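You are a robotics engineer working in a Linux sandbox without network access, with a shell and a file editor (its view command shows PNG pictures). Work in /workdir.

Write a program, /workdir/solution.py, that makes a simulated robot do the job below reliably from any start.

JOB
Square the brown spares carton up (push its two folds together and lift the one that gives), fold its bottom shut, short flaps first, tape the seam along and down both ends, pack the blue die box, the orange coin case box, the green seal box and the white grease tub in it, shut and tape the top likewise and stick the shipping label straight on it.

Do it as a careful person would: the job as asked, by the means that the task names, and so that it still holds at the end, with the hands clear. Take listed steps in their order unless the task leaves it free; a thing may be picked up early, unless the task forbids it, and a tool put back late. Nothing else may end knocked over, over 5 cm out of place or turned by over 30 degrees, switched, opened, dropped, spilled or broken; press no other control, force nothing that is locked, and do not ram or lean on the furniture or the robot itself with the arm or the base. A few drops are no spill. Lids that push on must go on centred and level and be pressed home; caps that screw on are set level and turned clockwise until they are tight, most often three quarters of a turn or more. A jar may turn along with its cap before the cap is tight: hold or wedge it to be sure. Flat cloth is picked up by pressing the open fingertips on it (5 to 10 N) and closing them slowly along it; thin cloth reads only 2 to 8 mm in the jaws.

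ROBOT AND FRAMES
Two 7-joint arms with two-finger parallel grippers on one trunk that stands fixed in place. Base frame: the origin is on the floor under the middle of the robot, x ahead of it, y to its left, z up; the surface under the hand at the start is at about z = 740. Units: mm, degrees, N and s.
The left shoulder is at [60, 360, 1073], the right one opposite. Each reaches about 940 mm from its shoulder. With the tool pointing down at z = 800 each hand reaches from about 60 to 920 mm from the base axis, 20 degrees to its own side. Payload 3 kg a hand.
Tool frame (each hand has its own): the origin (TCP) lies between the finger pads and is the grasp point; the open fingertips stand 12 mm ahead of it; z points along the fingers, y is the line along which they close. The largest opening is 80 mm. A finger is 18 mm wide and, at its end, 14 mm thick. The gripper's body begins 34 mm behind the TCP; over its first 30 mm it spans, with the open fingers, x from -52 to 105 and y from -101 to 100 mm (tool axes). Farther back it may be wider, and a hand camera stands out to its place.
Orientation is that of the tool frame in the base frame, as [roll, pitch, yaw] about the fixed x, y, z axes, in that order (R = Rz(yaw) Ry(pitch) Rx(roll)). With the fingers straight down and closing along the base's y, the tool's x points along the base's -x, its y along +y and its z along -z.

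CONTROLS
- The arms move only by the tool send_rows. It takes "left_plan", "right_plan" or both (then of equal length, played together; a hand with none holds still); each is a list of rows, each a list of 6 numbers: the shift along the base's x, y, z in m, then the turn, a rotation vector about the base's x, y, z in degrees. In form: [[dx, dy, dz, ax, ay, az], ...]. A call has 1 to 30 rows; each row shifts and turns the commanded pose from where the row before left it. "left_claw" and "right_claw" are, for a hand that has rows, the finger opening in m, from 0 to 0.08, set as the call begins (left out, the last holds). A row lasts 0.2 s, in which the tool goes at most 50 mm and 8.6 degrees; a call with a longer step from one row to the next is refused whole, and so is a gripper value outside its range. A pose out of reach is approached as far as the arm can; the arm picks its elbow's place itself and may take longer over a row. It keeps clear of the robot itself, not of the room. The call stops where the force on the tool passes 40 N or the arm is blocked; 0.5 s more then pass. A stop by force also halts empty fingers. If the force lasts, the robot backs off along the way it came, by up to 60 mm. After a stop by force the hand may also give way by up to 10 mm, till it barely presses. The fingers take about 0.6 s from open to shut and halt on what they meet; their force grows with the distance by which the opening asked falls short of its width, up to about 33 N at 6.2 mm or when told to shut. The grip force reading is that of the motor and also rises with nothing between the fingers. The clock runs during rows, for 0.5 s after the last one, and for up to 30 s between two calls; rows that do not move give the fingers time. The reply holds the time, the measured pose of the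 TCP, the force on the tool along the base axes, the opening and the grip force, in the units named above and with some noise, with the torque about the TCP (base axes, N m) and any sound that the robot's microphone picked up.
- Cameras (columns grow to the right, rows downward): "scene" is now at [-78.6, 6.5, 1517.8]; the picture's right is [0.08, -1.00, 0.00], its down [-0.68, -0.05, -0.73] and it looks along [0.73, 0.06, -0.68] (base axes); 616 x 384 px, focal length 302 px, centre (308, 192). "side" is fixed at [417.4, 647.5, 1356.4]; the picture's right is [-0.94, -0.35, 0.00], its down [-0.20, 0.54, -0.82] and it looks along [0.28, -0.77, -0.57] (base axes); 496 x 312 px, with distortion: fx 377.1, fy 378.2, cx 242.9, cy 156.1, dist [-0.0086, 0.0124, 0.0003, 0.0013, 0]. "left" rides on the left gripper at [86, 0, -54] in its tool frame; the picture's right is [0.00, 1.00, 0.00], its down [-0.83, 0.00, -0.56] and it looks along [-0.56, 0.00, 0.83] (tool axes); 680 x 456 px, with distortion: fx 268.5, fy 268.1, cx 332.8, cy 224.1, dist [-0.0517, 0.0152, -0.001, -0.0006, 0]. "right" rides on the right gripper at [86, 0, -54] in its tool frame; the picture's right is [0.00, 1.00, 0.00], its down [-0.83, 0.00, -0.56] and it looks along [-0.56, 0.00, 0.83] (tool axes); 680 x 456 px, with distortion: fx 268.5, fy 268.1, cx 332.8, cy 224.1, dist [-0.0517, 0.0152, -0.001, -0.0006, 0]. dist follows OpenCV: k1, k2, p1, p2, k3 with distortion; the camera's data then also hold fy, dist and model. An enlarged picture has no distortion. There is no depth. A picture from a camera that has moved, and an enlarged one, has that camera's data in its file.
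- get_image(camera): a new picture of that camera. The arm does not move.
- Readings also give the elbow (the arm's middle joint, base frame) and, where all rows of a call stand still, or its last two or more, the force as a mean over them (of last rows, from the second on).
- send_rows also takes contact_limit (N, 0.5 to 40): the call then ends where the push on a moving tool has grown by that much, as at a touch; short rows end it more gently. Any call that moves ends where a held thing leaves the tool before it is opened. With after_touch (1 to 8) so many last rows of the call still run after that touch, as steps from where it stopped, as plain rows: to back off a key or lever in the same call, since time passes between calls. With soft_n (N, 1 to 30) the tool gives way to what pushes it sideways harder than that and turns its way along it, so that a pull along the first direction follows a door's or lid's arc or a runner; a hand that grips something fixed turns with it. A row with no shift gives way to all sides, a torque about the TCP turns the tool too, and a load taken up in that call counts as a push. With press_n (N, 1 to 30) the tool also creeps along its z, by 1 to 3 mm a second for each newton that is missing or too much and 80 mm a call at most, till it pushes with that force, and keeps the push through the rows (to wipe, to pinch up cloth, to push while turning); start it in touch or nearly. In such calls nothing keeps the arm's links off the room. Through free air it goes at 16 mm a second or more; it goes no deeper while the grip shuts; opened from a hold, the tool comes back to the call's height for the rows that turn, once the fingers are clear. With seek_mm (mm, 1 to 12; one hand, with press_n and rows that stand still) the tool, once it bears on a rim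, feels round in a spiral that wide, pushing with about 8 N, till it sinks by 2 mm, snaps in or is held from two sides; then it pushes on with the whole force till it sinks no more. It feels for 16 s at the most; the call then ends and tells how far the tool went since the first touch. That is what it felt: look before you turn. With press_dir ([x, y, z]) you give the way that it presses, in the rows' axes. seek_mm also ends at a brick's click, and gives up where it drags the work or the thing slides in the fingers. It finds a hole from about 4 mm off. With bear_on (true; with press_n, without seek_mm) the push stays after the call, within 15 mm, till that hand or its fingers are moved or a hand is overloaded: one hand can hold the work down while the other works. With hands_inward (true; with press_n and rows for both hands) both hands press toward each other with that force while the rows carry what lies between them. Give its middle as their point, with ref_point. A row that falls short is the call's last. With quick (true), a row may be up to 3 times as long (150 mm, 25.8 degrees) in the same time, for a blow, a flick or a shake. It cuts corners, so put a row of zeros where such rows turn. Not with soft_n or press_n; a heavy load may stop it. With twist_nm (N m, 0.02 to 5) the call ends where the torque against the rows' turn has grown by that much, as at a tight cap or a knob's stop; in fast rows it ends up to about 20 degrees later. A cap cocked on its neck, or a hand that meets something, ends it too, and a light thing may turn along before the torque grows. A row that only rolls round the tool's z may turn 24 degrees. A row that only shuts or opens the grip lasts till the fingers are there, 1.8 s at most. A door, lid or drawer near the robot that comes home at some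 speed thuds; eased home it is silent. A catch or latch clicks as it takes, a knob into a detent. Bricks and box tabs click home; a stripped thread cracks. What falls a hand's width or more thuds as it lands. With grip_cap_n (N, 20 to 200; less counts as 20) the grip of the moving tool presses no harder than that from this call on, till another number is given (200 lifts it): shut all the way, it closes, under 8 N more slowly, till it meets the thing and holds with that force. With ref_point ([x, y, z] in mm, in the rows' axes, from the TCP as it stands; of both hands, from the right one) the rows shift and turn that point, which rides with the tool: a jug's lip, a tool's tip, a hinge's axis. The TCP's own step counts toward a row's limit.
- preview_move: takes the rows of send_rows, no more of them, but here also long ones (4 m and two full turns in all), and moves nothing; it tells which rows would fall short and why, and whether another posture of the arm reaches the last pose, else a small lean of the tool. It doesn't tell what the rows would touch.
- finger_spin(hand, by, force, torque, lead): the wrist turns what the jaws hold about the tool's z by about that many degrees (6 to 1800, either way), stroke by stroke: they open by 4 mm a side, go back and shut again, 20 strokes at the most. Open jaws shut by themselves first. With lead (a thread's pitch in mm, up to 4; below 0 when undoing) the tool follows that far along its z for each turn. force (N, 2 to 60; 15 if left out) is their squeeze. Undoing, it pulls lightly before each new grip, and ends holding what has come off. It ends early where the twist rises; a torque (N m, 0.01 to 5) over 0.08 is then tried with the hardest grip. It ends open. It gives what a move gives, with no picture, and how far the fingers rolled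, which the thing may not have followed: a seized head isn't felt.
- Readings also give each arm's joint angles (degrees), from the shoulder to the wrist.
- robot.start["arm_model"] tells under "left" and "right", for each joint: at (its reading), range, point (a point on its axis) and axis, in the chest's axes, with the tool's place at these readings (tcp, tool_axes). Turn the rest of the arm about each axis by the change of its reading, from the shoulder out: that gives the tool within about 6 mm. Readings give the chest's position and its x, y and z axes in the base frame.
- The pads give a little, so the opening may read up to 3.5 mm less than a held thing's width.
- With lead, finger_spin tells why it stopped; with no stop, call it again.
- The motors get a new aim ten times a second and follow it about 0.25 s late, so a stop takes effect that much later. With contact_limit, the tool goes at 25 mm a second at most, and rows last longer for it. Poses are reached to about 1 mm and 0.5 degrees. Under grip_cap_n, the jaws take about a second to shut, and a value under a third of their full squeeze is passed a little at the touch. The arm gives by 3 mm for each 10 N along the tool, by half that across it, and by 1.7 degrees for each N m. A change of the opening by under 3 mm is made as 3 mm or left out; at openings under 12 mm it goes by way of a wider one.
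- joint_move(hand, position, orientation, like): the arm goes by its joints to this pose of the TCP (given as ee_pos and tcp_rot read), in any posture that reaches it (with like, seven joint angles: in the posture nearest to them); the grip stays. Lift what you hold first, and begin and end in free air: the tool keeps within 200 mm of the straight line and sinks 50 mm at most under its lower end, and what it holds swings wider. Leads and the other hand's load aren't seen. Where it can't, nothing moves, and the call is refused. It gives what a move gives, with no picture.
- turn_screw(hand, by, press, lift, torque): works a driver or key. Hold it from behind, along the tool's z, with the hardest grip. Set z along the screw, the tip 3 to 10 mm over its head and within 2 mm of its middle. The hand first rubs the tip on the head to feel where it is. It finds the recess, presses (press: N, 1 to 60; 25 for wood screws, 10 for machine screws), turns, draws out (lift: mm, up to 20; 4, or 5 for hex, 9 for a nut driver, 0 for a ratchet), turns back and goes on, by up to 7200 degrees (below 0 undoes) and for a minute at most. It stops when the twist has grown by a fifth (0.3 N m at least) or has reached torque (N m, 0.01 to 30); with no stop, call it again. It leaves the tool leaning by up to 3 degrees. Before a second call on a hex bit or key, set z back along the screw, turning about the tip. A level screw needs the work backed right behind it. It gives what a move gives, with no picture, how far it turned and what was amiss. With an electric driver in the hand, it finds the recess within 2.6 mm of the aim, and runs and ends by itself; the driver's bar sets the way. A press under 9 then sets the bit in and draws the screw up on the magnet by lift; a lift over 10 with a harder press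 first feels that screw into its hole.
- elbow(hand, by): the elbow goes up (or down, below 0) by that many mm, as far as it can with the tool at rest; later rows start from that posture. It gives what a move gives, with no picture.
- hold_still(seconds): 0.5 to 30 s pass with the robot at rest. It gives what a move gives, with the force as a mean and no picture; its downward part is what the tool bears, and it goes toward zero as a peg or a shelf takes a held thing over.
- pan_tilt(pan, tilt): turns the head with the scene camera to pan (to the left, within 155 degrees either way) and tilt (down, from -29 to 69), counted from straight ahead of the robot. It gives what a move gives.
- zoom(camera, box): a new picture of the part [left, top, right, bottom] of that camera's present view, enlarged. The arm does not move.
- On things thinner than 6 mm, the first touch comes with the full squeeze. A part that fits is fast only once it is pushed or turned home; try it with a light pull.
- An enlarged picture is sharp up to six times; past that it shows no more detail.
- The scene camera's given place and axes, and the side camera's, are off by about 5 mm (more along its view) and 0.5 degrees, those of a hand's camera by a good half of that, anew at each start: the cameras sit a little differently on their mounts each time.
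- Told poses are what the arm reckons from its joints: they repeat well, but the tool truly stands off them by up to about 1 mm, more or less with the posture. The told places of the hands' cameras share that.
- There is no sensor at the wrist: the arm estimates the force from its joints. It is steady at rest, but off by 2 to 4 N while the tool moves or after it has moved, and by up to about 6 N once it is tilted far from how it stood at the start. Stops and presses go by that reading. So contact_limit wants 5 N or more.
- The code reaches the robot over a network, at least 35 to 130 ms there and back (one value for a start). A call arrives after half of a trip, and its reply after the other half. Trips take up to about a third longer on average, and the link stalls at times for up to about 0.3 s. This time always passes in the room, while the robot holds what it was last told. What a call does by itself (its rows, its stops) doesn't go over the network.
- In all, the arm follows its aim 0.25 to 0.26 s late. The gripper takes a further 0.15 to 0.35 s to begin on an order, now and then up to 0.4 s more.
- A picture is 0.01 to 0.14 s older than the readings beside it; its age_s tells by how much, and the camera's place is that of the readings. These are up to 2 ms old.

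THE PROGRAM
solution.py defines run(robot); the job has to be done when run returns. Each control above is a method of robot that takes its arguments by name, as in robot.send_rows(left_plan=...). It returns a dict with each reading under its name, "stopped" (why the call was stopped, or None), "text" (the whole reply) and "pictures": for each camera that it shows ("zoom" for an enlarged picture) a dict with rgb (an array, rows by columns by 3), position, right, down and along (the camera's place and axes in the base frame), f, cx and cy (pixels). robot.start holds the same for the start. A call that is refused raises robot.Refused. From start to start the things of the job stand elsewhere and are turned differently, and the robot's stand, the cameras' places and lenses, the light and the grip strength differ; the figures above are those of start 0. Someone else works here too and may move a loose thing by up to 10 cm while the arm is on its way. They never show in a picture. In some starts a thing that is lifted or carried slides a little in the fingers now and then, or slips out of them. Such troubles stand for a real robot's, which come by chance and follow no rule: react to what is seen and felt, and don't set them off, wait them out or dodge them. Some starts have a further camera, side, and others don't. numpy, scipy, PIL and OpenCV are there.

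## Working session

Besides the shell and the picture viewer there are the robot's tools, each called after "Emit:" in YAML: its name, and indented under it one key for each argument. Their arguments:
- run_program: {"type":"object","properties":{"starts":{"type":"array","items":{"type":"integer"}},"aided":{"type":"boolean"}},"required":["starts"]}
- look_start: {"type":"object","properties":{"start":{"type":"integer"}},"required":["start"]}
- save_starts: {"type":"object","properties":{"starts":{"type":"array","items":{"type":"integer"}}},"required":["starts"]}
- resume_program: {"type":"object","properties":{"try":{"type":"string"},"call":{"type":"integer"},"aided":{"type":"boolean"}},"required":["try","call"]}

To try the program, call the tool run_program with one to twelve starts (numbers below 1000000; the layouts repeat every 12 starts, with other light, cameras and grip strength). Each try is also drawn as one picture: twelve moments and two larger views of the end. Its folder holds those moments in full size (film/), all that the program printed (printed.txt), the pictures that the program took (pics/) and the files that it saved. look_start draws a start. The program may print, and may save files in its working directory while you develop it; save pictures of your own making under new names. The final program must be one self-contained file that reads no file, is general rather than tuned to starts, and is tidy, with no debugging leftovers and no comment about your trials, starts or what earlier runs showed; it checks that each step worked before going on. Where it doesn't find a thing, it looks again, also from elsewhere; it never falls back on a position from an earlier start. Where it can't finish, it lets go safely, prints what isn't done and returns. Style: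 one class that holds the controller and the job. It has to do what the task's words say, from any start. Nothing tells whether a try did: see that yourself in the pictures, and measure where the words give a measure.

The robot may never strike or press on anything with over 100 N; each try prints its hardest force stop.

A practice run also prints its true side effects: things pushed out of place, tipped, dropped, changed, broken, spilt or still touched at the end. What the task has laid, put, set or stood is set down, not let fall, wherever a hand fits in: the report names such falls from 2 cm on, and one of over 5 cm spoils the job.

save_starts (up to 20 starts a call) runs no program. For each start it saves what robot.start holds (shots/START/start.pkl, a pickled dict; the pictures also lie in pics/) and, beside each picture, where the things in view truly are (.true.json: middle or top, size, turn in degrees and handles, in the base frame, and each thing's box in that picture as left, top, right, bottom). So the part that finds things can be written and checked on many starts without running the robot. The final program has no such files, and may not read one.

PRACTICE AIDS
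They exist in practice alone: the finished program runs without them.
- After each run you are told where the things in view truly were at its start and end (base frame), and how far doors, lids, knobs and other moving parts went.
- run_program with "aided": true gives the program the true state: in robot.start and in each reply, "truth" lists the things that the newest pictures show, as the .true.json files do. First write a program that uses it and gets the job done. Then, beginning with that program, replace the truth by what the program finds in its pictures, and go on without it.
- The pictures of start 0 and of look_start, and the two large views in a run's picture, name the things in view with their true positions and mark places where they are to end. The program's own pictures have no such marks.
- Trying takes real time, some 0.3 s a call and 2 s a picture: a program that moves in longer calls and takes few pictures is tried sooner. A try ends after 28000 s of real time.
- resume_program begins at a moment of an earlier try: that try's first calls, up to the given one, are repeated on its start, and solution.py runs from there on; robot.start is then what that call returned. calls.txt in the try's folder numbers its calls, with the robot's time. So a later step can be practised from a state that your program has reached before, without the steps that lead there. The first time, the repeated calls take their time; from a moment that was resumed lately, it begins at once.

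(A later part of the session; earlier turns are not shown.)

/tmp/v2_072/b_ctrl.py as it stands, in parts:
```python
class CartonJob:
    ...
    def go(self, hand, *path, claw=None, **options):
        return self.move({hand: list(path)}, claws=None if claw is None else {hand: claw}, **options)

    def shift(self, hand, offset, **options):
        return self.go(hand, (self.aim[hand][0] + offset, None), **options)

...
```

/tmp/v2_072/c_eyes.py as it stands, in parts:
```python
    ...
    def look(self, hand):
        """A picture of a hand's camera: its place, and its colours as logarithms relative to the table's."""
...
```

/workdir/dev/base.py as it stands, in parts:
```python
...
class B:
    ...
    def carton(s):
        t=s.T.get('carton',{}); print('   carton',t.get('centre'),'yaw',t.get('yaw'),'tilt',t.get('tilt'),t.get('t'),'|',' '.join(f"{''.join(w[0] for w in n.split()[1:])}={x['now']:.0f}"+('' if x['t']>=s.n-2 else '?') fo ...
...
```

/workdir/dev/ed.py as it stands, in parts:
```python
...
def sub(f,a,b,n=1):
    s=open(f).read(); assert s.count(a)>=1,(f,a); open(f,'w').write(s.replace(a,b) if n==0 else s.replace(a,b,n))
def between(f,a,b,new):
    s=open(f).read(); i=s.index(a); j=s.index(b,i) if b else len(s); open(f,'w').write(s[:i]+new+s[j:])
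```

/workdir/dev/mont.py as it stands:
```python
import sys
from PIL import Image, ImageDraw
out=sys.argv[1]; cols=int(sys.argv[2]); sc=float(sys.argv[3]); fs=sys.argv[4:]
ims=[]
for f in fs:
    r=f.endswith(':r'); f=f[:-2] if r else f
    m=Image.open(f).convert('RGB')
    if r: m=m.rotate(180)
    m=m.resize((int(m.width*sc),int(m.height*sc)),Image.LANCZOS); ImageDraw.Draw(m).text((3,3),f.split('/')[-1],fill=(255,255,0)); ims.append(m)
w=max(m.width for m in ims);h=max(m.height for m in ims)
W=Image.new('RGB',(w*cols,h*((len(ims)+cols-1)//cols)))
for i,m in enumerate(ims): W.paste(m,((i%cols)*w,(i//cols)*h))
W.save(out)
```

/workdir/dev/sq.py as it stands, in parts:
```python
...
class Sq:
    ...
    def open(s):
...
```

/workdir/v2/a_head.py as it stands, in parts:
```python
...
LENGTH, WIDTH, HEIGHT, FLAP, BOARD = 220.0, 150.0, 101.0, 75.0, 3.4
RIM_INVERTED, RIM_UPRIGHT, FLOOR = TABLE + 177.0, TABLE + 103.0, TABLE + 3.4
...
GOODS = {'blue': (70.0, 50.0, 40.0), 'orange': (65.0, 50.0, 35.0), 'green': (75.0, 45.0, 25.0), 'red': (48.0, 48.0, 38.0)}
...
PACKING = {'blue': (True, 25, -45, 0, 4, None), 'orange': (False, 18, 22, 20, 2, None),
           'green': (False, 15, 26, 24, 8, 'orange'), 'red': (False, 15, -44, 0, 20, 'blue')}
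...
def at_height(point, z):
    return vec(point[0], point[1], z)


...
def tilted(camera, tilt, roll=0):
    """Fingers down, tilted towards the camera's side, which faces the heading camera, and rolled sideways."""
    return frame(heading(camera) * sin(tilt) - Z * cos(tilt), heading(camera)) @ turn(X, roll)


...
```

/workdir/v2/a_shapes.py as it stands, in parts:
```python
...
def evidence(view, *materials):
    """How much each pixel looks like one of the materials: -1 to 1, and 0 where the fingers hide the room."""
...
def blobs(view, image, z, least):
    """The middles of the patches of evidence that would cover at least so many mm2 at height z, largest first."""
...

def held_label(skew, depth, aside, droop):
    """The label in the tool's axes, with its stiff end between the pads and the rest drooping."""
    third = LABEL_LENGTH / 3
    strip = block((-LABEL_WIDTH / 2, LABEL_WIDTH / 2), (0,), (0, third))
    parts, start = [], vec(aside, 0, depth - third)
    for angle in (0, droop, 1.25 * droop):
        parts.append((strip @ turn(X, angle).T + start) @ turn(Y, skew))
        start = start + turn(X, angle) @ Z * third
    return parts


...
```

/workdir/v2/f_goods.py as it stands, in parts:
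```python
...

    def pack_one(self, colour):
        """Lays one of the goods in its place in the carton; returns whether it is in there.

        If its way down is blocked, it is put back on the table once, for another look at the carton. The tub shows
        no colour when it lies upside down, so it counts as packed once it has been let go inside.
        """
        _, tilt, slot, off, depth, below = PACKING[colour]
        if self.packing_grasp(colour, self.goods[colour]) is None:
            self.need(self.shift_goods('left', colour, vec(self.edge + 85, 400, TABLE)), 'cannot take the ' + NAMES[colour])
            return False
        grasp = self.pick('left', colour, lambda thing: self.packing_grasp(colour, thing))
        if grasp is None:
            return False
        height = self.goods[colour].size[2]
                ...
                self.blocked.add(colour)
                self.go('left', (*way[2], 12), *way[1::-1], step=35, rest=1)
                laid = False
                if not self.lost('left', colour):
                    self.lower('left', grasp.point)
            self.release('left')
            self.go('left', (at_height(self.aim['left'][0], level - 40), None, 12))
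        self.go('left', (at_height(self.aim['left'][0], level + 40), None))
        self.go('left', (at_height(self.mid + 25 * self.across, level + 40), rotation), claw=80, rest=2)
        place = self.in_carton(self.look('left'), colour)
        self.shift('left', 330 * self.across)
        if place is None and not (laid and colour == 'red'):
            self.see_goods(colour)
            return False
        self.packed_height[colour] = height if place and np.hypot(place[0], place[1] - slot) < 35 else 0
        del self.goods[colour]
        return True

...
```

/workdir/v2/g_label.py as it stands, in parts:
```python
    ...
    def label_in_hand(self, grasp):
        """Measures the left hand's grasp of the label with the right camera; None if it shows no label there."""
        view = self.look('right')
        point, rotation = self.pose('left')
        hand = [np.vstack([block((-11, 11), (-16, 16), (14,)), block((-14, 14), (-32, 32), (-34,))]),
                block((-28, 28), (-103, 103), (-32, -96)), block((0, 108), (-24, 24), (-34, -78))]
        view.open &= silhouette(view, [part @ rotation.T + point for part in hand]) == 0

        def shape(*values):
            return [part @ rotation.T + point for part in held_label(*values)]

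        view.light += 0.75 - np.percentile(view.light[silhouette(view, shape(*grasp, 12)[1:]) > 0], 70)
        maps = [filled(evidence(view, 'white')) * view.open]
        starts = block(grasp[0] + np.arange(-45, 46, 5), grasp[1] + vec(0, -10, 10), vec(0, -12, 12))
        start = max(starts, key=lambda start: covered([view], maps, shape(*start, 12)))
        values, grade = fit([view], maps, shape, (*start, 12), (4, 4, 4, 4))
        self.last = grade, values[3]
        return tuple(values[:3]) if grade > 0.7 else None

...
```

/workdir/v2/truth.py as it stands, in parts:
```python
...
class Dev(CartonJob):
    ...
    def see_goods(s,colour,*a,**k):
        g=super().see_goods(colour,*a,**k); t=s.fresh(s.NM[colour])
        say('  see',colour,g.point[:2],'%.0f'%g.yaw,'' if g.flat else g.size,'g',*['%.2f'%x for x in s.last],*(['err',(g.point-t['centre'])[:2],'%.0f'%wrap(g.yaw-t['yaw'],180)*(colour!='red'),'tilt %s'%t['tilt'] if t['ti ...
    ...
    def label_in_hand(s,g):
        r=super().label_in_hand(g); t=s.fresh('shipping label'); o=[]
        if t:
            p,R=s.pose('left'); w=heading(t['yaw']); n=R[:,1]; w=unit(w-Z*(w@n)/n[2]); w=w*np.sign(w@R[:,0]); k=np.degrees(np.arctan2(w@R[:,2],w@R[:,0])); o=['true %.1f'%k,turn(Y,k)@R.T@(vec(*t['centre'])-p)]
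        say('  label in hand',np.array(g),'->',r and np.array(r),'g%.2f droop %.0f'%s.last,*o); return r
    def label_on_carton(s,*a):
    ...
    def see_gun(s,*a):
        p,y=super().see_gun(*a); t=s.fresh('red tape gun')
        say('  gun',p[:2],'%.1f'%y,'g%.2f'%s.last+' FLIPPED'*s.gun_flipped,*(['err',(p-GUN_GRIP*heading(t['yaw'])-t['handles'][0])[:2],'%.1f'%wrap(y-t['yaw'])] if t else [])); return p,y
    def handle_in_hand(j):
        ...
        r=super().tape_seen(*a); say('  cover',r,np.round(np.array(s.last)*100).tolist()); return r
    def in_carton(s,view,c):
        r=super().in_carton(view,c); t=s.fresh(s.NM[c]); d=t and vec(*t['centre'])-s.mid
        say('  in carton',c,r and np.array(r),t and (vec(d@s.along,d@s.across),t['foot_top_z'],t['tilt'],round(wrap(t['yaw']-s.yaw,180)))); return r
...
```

```bash
cd /workdir; for d in runs/082_*; do cat $d/log.txt | cut -c1-150; done; rm -f /tmp/m.png; python3 dev/mont.py /tmp/m.png 3 0.7 $(for d in runs/082_*; do ls $d/pics/*right.png | tail -3; done)
```

```text
gripped [33.9 31.6 -0.7]
  label in hand [18.9 29.   0. ] -> [34.6 38.9  0.5] g0.82 droop 13 true 34.4 [-1.6 -8.9 55.6]
  label in hand [33.9 29.   0. ] -> [34.5 39.2  0.4] g0.87 droop 13 true 33.9 [-1.  -8.9 55.8]
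   !! 16 ['left hand out of reach, approached as far as the arm can: row 3 (row 3: the arm is stretched; short by 6.0 mm and 1.0 degrees)']
#16 37s run l[ 679 -181  964] w0 
  label in hand [45.9 29.   0. ] -> [34.4 40.4  0.8] g0.83 droop 14 true 33.9 [-1.4 -9.1 55.6]
gripped [13.8 31.8 -0.4]
  label in hand [-1.2 29.   0. ] -> [17.  39.8  0.6] g0.73 droop 7 true 14.4 [-0.8 -9.7 52.2]
  label in hand [13.8 29.   0. ] -> [13.9 36.6  1. ] g0.88 droop 14 true 14.1 [-1.  -9.9 52.2]
  label in hand [25.8 29.   0. ] -> [14.4 38.6  1.3] g0.79 droop 15 true 13.9 [-0.9 -9.9 52.2]
gripped [ 5.9 27.5  1.1]
  label in hand [-9.1 29.   0. ] -> [ 5.4 28.1 -2.9] g0.93 droop 13 true 5.4 [-1.5 -9.7 44.3]
  label in hand [ 5.9 29.   0. ] -> [ 4.8 32.1 -2.9] g0.88 droop 17 true 5.8 [-1.4 -9.9 44.4]
  label in hand [17.9 29.   0. ] -> [ 5.8 29.7 -1.8] g0.84 droop 15 true 5.7 [ -1.2 -10.1  44.7]
gripped [19.8 31.9  6.5]
  label in hand [ 4.8 29.   0. ] -> [22.3 30.8  7.2] g0.82 droop 10 true 19.6 [ 6.2 -8.8 50.2]
  label in hand [19.8 29.   0. ] -> [20.3 31.8  7.4] g0.87 droop 12 true 19.9 [ 6.5 -8.6 49.8]
  label in hand [31.8 29.   0. ] -> [24.1 33.2 10. ] g0.79 droop 13 true 19.6 [ 5.9 -8.9 50.9]
```

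View /tmp/m.png

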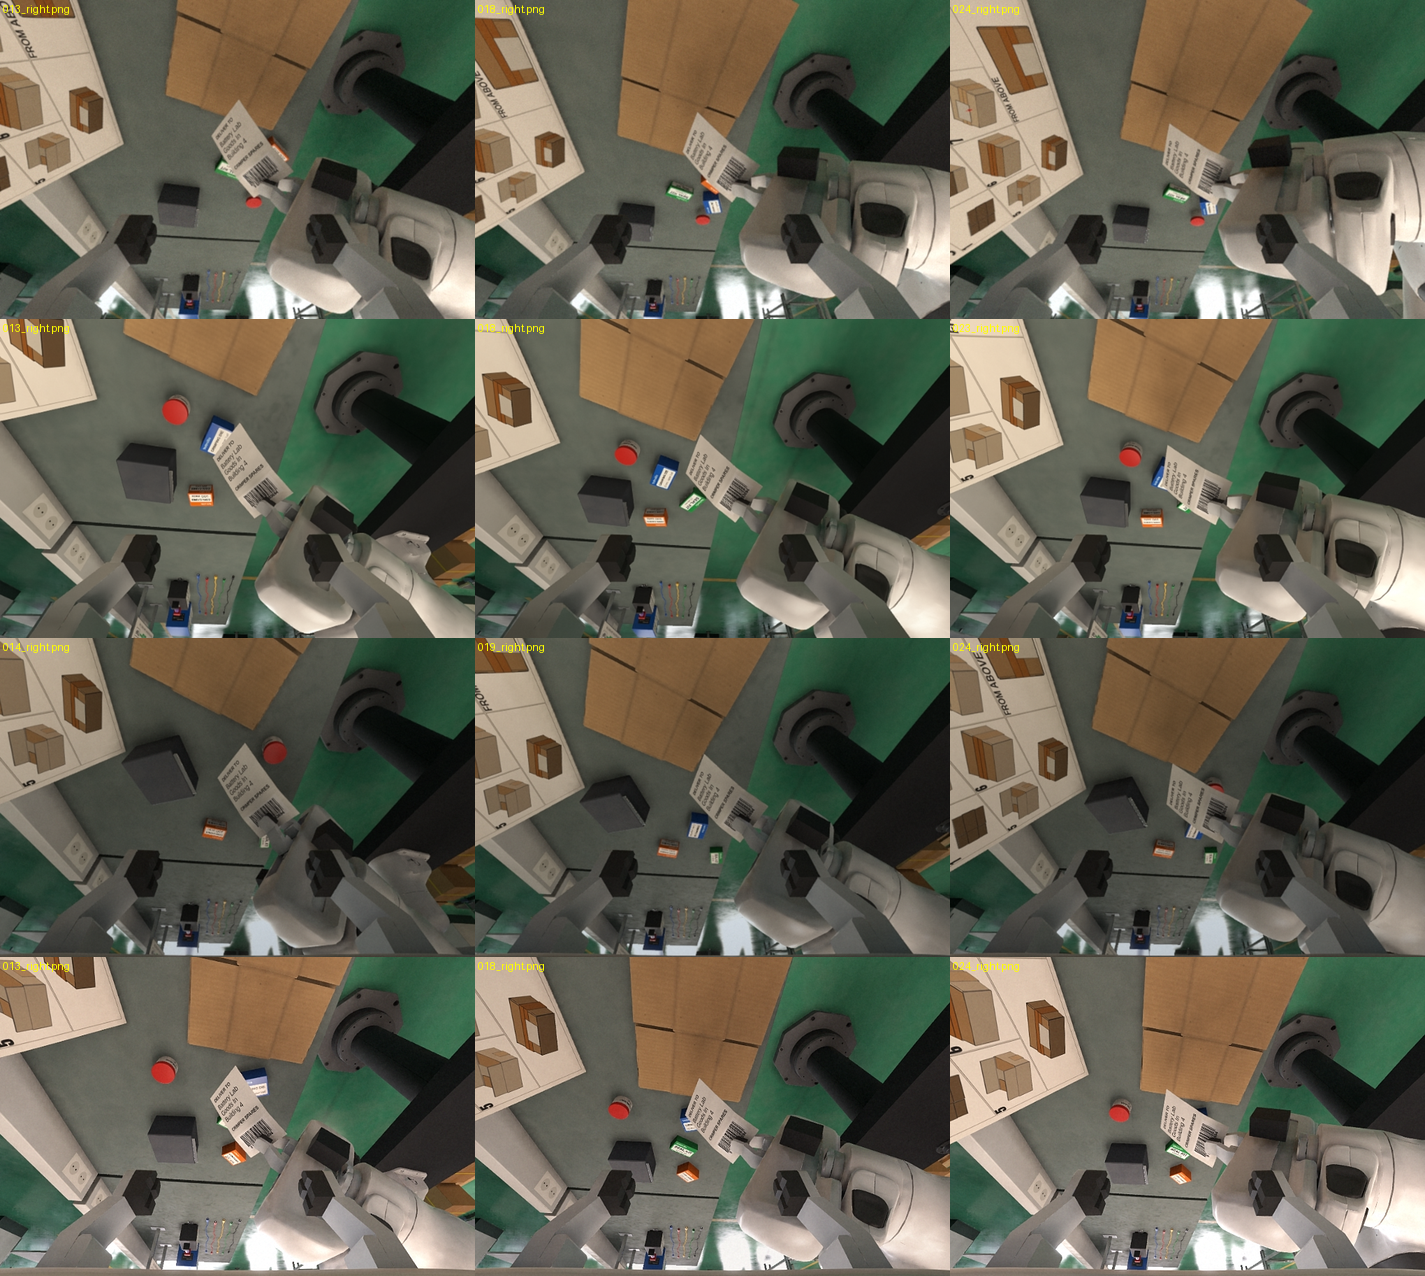

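```bash
cd /workdir; cat > /tmp/e.py <<'EOF'
exec(open('/workdir/dev/ed.py').read())
sub('a_shapes.py',"def held_label(skew, depth, aside, droop):","def held_label(skew, depth, aside):")
sub('a_shapes.py',"for angle in (0, droop, 1.25 * droop):","for angle in (0, 13, 16):")
sub('g_label.py',"shape(*grasp, 12)[1:]","shape(*grasp)[1:]")
sub('g_label.py',"shape(*start, 12)))","shape(*start)))")
sub('g_label.py',"shape, (*start, 12), (4, 4, 4, 4))","shape, start, (4, 4, 4))")
sub('g_label.py',"self.last = grade, values[3]\n        return tuple(values[:3]) if grade > 0.7 else None","self.last = grade\n        return tuple(values) if grade > 0.62 else None")
sub('truth.py',"'g%.2f droop %.0f'%s.last","'g%.2f'%s.last")
between('f_goods.py',"    def in_carton","    def pack_one",'''    def in_carton(self, colour):
        """Where one of the goods lies in the carton (along the seam, to the left of it), or None.

        Glare can wash a colour out, so there is a second look from another side.
        """
        z = FLOOR + self.packed_height.get(PACKING[colour][5], 0) + GOODS[colour][2]
        for ahead, aside in ((0, 25), (-45, 85)):
            spot = at_height(self.mid + ahead * self.along + aside * self.across, RIM_UPRIGHT + FLAP + 70)
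            self.go('left', (spot, tilted(270 + self.yaw, PACKING[colour][1])), claw=80, rest=2)
            view = self.look('left')
            for point in blobs(view, evidence(view, colour), z, 250):
                u, v = (point - self.mid) @ self.along, (point - self.mid) @ self.across
                if abs(u) < LENGTH / 2 - 10 and abs(v) < WIDTH / 2:
                    return u, v
        return None

''')
sub('f_goods.py','''for another look at the carton. The tub shows
        no colour when it lies upside down, so it counts as packed once it has been let go inside.
''','''for another look at the carton. A thing that
        has been let go inside counts as packed even if its colour doesn't show, as that of an upturned tub doesn't.
''')
sub('f_goods.py','''        self.go('left', (at_height(self.mid + 25 * self.across, level + 40), rotation), claw=80, rest=2)
        place = self.in_carton(self.look('left'), colour)
        self.shift('left', 330 * self.across)
        if place is None and not (laid and colour == 'red'):
            self.see_goods(colour)
            return False
        self.packed_height[colour] = height if place and np.hypot(place[0], place[1] - slot) < 35 else 0
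''','''        place = self.in_carton(colour) or ((0, slot) if laid else None)
        self.go('left', (at_height(self.mid + 355 * self.across, level + 40), None))
        if place is None:
            self.see_goods(colour)
            return False
        self.packed_height[colour] = height if np.hypot(place[0], place[1] - slot) < 35 else 0
''')
sub('truth.py',"def in_carton(s,view,c):\n        r=super().in_carton(view,c);","def in_carton(s,c):\n        r=super().in_carton(c);")
EOF
python3 /tmp/e.py; cat v2/e_tape.py; dev/lg 072_start36 5 all | cut -c1-150 | head -40
```

```text
    # ------------------------------------------------------------------ taping

    def gun_in(self, view):
        """The gun's grip point and heading, and whether it lies on its wrong side; None if the view doesn't show it."""
        for flipped, materials, shape in ((False, ['red'], GUN), (True, ['red', 'tape'], FLIPPED_GUN)):
            grade, x, y, yaw = self.search([view], 'red', materials, shape, range(-180, 180, 6), 600,
                                           lambda point: self.on_table(point + 40 * X) or self.on_table(point - 40 * X))
            self.last = grade
            if grade > 0.6:
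                return vec(x, y, GUN_HEIGHT), wrap(yaw), flipped
        return None

    def see_gun(self, near, from_here=True):
        """The point at which the gun is gripped and the way that it points, looked for around near."""
        above = vec(min(near[0] - 40, 720), near[1], TABLE + 180)
        offsets = (0, 0, 0), (-60, -110, 100), (-60, 110, 100), (0, -200, 100)
        spots = [None] * from_here + [above + vec(*offset) for offset in offsets]
        self.gun_near, yaw, self.gun_flipped = self.find('tape gun', 'right', spots, self.gun_in)
        return self.gun_near, yaw

    def grip_gun(self, point, yaw):
        """Closes the right hand on the gun's handle and returns where the gun lies, or None after a miss.

        A gun that lies too far off is taken by the end of its handle and drawn nearer.
        """
        def grasp():
            backs = (26, 45, 60, 80) if self.gun_flipped else (0, 15, 30, 45, 60, 80)
            options = [(point - back * heading(yaw) + 3 * self.gun_flipped * Z, tilt, back - backs[0])
                       for back in backs for tilt in (0, -7)]
            return next((option for option in options if self.reaches('right', option[0], 180 + yaw, option[1], stretch=716)),
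                        options[-1])

        for _ in range(3):
            grip, tilt, back = grasp()
            self.swing('right', grip + 60 * Z, 180 + yaw, tilt, claw=80)
            last, (point, yaw) = point, self.see_gun(point)
            if np.linalg.norm(point - last) < 15:
                point = point + heading(yaw) * ((last - point) @ heading(yaw)) / 2
                break
        else:
            return None
        grip, tilt, back = grasp()
        self.swing('right', grip + 45 * Z, 180 + yaw, tilt, claw=52)
        self.go('right', (grip, None, 5), contact_limit=14, rest=1)
        if np.linalg.norm(self.pose('right')[0] - grip) < 5 and 19 < self.grip('right', 0, grip_cap_n=200) < 25:
            if not back:
                self.load, self.dropped = ('right', 'gun'), False
                return point, yaw
            self.shift('right', -(back + 5) * unit(at_height(grip - SHOULDERS['right'], 0)) + 3 * Z, step=6, rest=1)
        self.grip('right', 52)
        self.rise('right', TABLE + 130)
        self.grip('right', 80)
        return None

    def take_gun(self):
        """Finds the gun, grips it by its handle, close to its head, and brings it next to the carton."""
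        for _ in range(6):
            place = self.see_gun(self.gun_near, False)
            if self.gun_flipped:
                self.home('left')
            place = self.grip_gun(*place)
            if place is None:
                continue
            self.gun_place = self.gun_place or place
            self.gun_shift, self.gun_droop = np.zeros(3), 0.0
            self.rise('right', GUN_HEIGHT + 30)
            if self.holds_gun():
                self.swing('right', vec(700, -480, GUN_HEIGHT + 40), 180)
            if self.holds_gun() and self.gun_flipped:
                self.turn_gun_over()
            if self.holds_gun():
                return
        raise RuntimeError('cannot take the tape gun')

    def turn_gun_over(self):
        """Hangs the gun from the left hand, which turns it half round by the end of its handle, and takes it back."""
        facing, grip = 60, vec(600, 0, TABLE + 415)
        level, back, end = frame(heading(facing), Z), -heading(facing), grip + (GUN_HANDLE - 13) * Z
        aside = grip + vec(60, -330, 0), level
        self.home('left')
        self.swing('left', end + vec(0, 220, 45), facing, claw=50)
        self.go('right', (vec(700, -450, TABLE + 300), DOWN), aside, rest=2)
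        if self.holds_gun() and self.handle_in_hand():
            tool = level @ turn(Y, -self.gun_droop)
            if self.go('right', (grip + 22 * Z - tool @ self.gun_shift, tool), rest=2):
                self.go('left', (end + 45 * Z, None), rest=1)
                if self.go('left', (end, None, 5), contact_limit=10, rest=1) and self.grip('left', 0) > 15:
                    self.grip('right', 52)
                    self.shift('right', 130 * back, step=20)
                    self.swing('left', end, facing + 180)
                    self.go('right', (grip + 50 * back, level), (grip + 2 * back, None, 6), rest=1)
                    self.grip('right', 0)
                    self.gun_shift, self.gun_droop, self.gun_flipped = np.zeros(3), 0.0, False
                self.grip('left', 50)
                self.go('left', (end + 45 * Z, None, 15), (end + vec(0, 220, 45), None))
            self.go('right', aside)
        self.home('left')

    def holds_gun(self):
        if self.load and (self.dropped or self.opening('right') < 12):
            self.load, self.dropped = None, False
            self.gun_near = self.pose('right')[0]
            self.gun_near[1] = min(self.gun_near[1], WORK_Y - 220)
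            self.grip('right', 80)
        return self.load is not None

    def lay_gun(self, point, yaw):
        """Lays the gun down with its handle at point, unless it slips out on the way."""
        self.go('right', (vec(640, -450, TABLE + 300), DOWN), rest=1)
        if self.holds_gun():
            self.handle_in_hand()
            rotation = tilted(180 + yaw, 0) @ turn(Y, -self.gun_droop)
            point = point - rotation @ (self.gun_shift * Z)
            while not self.reaches('right', point, 180 + yaw, -self.gun_droop, stretch=718):
                point = point - 4 * X
            self.go('right', (point + 55 * Z, rotation))
        if self.holds_gun():
            self.lower('right', point)
            self.release('right')
            self.gun_near = point
            self.go('right', (point + 55 * Z, None, 20))

    def put_gun_back(self):
        """Lays the gun down where it was found, and looks whether it lies there."""
        for _ in range(4):
            self.lay_gun(*self.gun_place)
            point, yaw = self.see_gun(self.gun_near, False)
            middle, wanted = (p + 20 * heading(a) for p, a in ((point, yaw), self.gun_place))
            if np.linalg.norm(middle - wanted) < 35 and abs(wrap(yaw - self.gun_place[1])) < 18 and not self.gun_flipped:
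                return
            self.take_gun()
        raise RuntimeError('the tape gun is not back in its place')

    def gun_pose(self, point, rake):
        """The hand's pose with the roller's middle at point and the handle rake above the way it rolls."""
        ahead = -self.along
        rotation = frame(np.cross(ahead, Z), cos(rake) * ahead + sin(rake) * Z)
        tool = rotation @ turn(Y, -self.gun_droop)
        return point - rotation @ ROLLER - tool @ self.gun_shift, tool

    def roll(self, top, *stations, **options):
        """Takes the roller through stations (along the seam from its middle, above the top, rake)."""
        path = [self.gun_pose(at_height(self.mid + self.along * u, top + z), rake) for u, z, rake in stations]
        arrived = self.go('right', *path, rest=2, **options)
        self.need(self.holds_gun(), 'the tape gun has slipped out')
        self.need(arrived or 'contact_limit' in options, 'the tape gun has met something')

    def hold_beside_seam(self, top):
        """Moves the left hand from the seam to the rim of the left flap, out of the gun's way."""
        rotation = frame(-sin(35) * self.across - cos(35) * Z, self.across)
        point = at_height(self.mid - 30 * self.along + 64 * self.across, top + 5.5)
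        self.go('left', (self.aim['left'][0] + 30 * Z - 20 * self.along, None, 10),
                (point + 120 * self.across - 80 * self.along + 50 * Z, rotation), rest=2)
        self.settle('left')
        self.go('left', (point + 20 * self.across + 30 * Z, rotation), (point + 14 * Z, None, 10), (point, None, 3), claw=80, rest=1)

    def listen(self, stretch):
        """Notes the stretch as taped if tape has just been heard to run; returns whether it is taped."""
        if 'rip' in self.heard:
            self.taped.add(stretch)
        self.heard = ''
        return stretch in self.taped

    def tape_end(self, stretch, top, side, first, last, rake):
        """Rolls along the far (side 1) or near (side -1) end wall between two heights, harder till the tape runs."""
        wall = LENGTH / 2 + BOARD + ROLLER_RADIUS
        for push in (9, 14, 19):
            self.roll(top, (side * (wall + 8), first, rake), (side * (wall - push), first, rake), step=3)
            self.heard = ''
            self.roll(top, (side * (wall - push - 3), last, rake), step=4.5)
            if self.listen(stretch):
                return
            self.roll(top, (side * (wall + 8), last, rake), step=8)

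    def touch_down(self, top, unloaded):
        """Sets the roller on the far end of the top, and learns from the touch how far the gun has slid in the hand."""
        end, radius, holding = LENGTH / 2 + BOARD, ROLLER_RADIUS, self.aim['left']
        self.roll(top, (end + 6, 0, 90), (end + 6, radius + 12, 90), (end - 6, radius + 12, 90), step=5)
        self.roll(top, (end - 6, radius - 16, 90), step=1.5, contact_limit=6)
        expected, _ = self.gun_pose(at_height(self.mid + self.along * (end - 6), top + radius - 3), 90)
        self.gun_shift[0] -= (self.pose('right')[0] - expected)[2]
        self.go('left', holding, step=3)
        for _ in range(4):
            self.roll(top, (end - 12, radius - 3, 90), step=1.5)
            missing = 9 - (self.force('right') - unloaded)[2]
            if abs(missing) < 2:
                break
            self.gun_shift[0] += np.clip(missing / 2.7, -2.5, 2.5)

    def lay_tape(self, top):
        """Rolls the tape up the far end, along the seam and down the near end, and parts it.

        Notes in taped the stretches on which tape was heard to come off the gun.
        """
        end, radius = LENGTH / 2 + BOARD, ROLLER_RADIUS
        self.go('right', (vec(700, -450, TABLE + 260), DOWN))
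        self.need(self.holds_gun(), 'the tape gun has slipped out')
        self.roll(top, (end + 35, 70, 90))
        self.settle('right')
        self.need(self.handle_in_hand(), 'the tape gun sits badly in the hand')
        self.roll(top, (end + 26, 20, 90), (end + 24, -TAB, 90), step=20)
        unloaded = self.force('right')
        self.tape_end('far end', top, 1, -TAB, -10, 90)
        self.touch_down(top, unloaded)
        self.heard = ''
        self.roll(top, (-8, radius - 3, 90), step=6)
        self.listen('far half')
        self.hold_beside_seam(top)
        self.roll(top, *[(u, radius - np.interp(u, [-100, -8], [4.5, 3]), np.interp(u, [-100, -8], [40, 90]))
                         for u in span(-18, 8 - end, 10)], step=8, spin=3)
        self.listen('near half')
        self.roll(top, (-end - 4, 9, 37), (-end - 16, 5, 31), (-end - 19, -6, 26), step=3, spin=2)
        self.tape_end('near end', top, -1, -8, -TAB, 26)
        self.roll(top, (-end - 20, -TAB, 28), step=5)
        self.roll(top, (-end - 60, -52, 48), (-end - 110, -50, 70), (-end - 165, -30, 90), step=20, spin=6)
        self.roll(top, (-end - 150, 60, 90))

    def tape_seen(self, top):
        """Whether a look from the robot's side shows the tape along the seam and well down the near end."""
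        end, height = LENGTH / 2 + BOARD, top - TABLE
        self.go('left', (self.aim['left'][0] + 120 * self.across, None))
        self.go('right', (at_height(self.mid - 130 * self.along - 60 * self.across, top + 125), tilted(180 + self.yaw, -15)), rest=2)
        view = self.look('right')
        stretches = [cloud((8 - end, end - 8), (-12, 12), (height, height)), cloud((-end, -end), (-12, 12), (height - 42, height - 8))]
        shares = [sample(view, evidence(view, 'tape'), points) for points in placed(stretches, *self.mid[:2], self.yaw)]
        self.last = [np.mean(s > 0) for s in shares], [np.mean(np.isfinite(s)) for s in shares]
        return all(np.sum(values > 0) > 0.85 * np.sum(np.isfinite(values)) for values in shares)
== 5 tape the bottom @117 242s
#118 246s swing r[ 720 -560  920] w80 
  gun [ 838.7 -536.6] 4.2 g0.92
#120 248s swing r[ 838 -536  830] w80 
  gun [ 835.  -536.5] 4.4 g0.85 err [-6.9 -0.5] 0.4
#122 249s swing r[ 837 -536  815] w52 
#123 252s grip_gun r[ 837 -537  770] w52 
#124 254s grip_gun r[ 836 -536  770] w22 
#125 255s rise r[ 836 -536  800] F[ 0  0 -4] w22 
#126 257s swing r[ 700 -480  809] F[ 0  0 -4] w22 
   !! 127 ['stopped in row 5 (right hand): the held thing left the tool
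#127 260s lay_tape r[ 700 -450 1001] w0 thud, thud
#128 262s holds_gun r[ 700 -450 1001] w80 
#129 263s draw_back r[ 702 -465 1016] w80 
#130 265s draw_back r[ 702 -465 1116] w80 
#131 267s swing r[ 660 -450  920] w80 
#133 269s swing r[ 600 -560 1021] w80 
#135 271s swing r[ 600 -340 1020] w80 
#137 273s swing r[ 660 -650 1020] w80 
OARD)
RuntimeError: cannot find the tape gun
```

```bash
cd /workdir; ls; ls v2 dev; wc -l v2/*.py; cat v2/go; cat v2/mk
```

```text
dev
pics
runs
shots
solution.py
start0
v2
dev:
base.py
base0.py
col.py
col2.py
droop.py
droop2.py
dry.py
e1.py
e2.py
e3.py
ed.py
far.py
fing.py
flap.py
flip.py
gun.py
guns.py
inc.py
k0.py
k1.py
k2.py
k3.py
k4.py
k5.py
kin.py
lab.py
lay.py
lg
mk
mkl.py
mont.py
off.py
pr
sm
sq.py
st.py
t1.py
t10.py
t11.py
t12.py
t2.py
t3.py
t4.py
t5.py
t6.py
t7.py
t8.py
t9.py
tabs.py
top.py
turn.py
two.py
yaw.py
zm
zr

v2:
a_head.py
a_shapes.py
b_ctrl.py
c_eyes.py
d_carton.py
e_tape.py
f_goods.py
g_label.py
go
mk
rect.py
truth.py
x1.py
x10.py
x11.py
x12.py
x13.py
x14.py
x15.py
x2.py
x3.py
x4.py
x5.py
x6.py
x7.py
x8.py
x9.py
xx.py
    94 v2/a_head.py
   183 v2/a_shapes.py
   166 v2/b_ctrl.py
   198 v2/c_eyes.py
   219 v2/d_carton.py
   228 v2/e_tape.py
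   343 v2/f_goods.py
   226 v2/g_label.py
    13 v2/rect.py
   103 v2/truth.py
    10 v2/x1.py
    13 v2/x10.py
    25 v2/x11.py
    18 v2/x12.py
     8 v2/x13.py
    13 v2/x14.py
    21 v2/x15.py
    31 v2/x2.py
    19 v2/x3.py
    31 v2/x4.py
    10 v2/x5.py
    12 v2/x6.py
    19 v2/x7.py
     3 v2/x8.py
    19 v2/x9.py
    14 v2/xx.py
  2039 total
#!/usr/bin/env python3
# go [first last [rundir]] [q]
import sys,glob,base64,pickle,subprocess
a=sys.argv[1:]; loud='q' not in a; a=[x for x in a if x!='q']; first,last=(int(a[0]),int(a[1])) if a else (0,99); st=None
if first:
    f=glob.glob(f'/workdir/runs/{a[2]}*/**/cp{first}.pkl',recursive=True)[0]; b=open(f,'rb').read(); st=base64.b64encode(b).decode(); print(f,'call',pickle.loads(b)['n'])
open('/workdir/v2/xx.py','w').write(f'def run(robot):\n    work(robot,{first},{last},{st!r},{loud})\n')
subprocess.run(['/workdir/v2/mk','xx.py'])
#!/bin/sh
cd /workdir/v2; cat a_*.py b_*.py $(ls c_*.py 2>/dev/null) d_*.py $(ls e_*.py f_*.py g_*.py 2>/dev/null) truth.py "$@" > ../solution.py; python3 -m pyflakes ../solution.py 2>/dev/null; python3 -c "import ast;ast.parse(open('../solution.py').read())"
```

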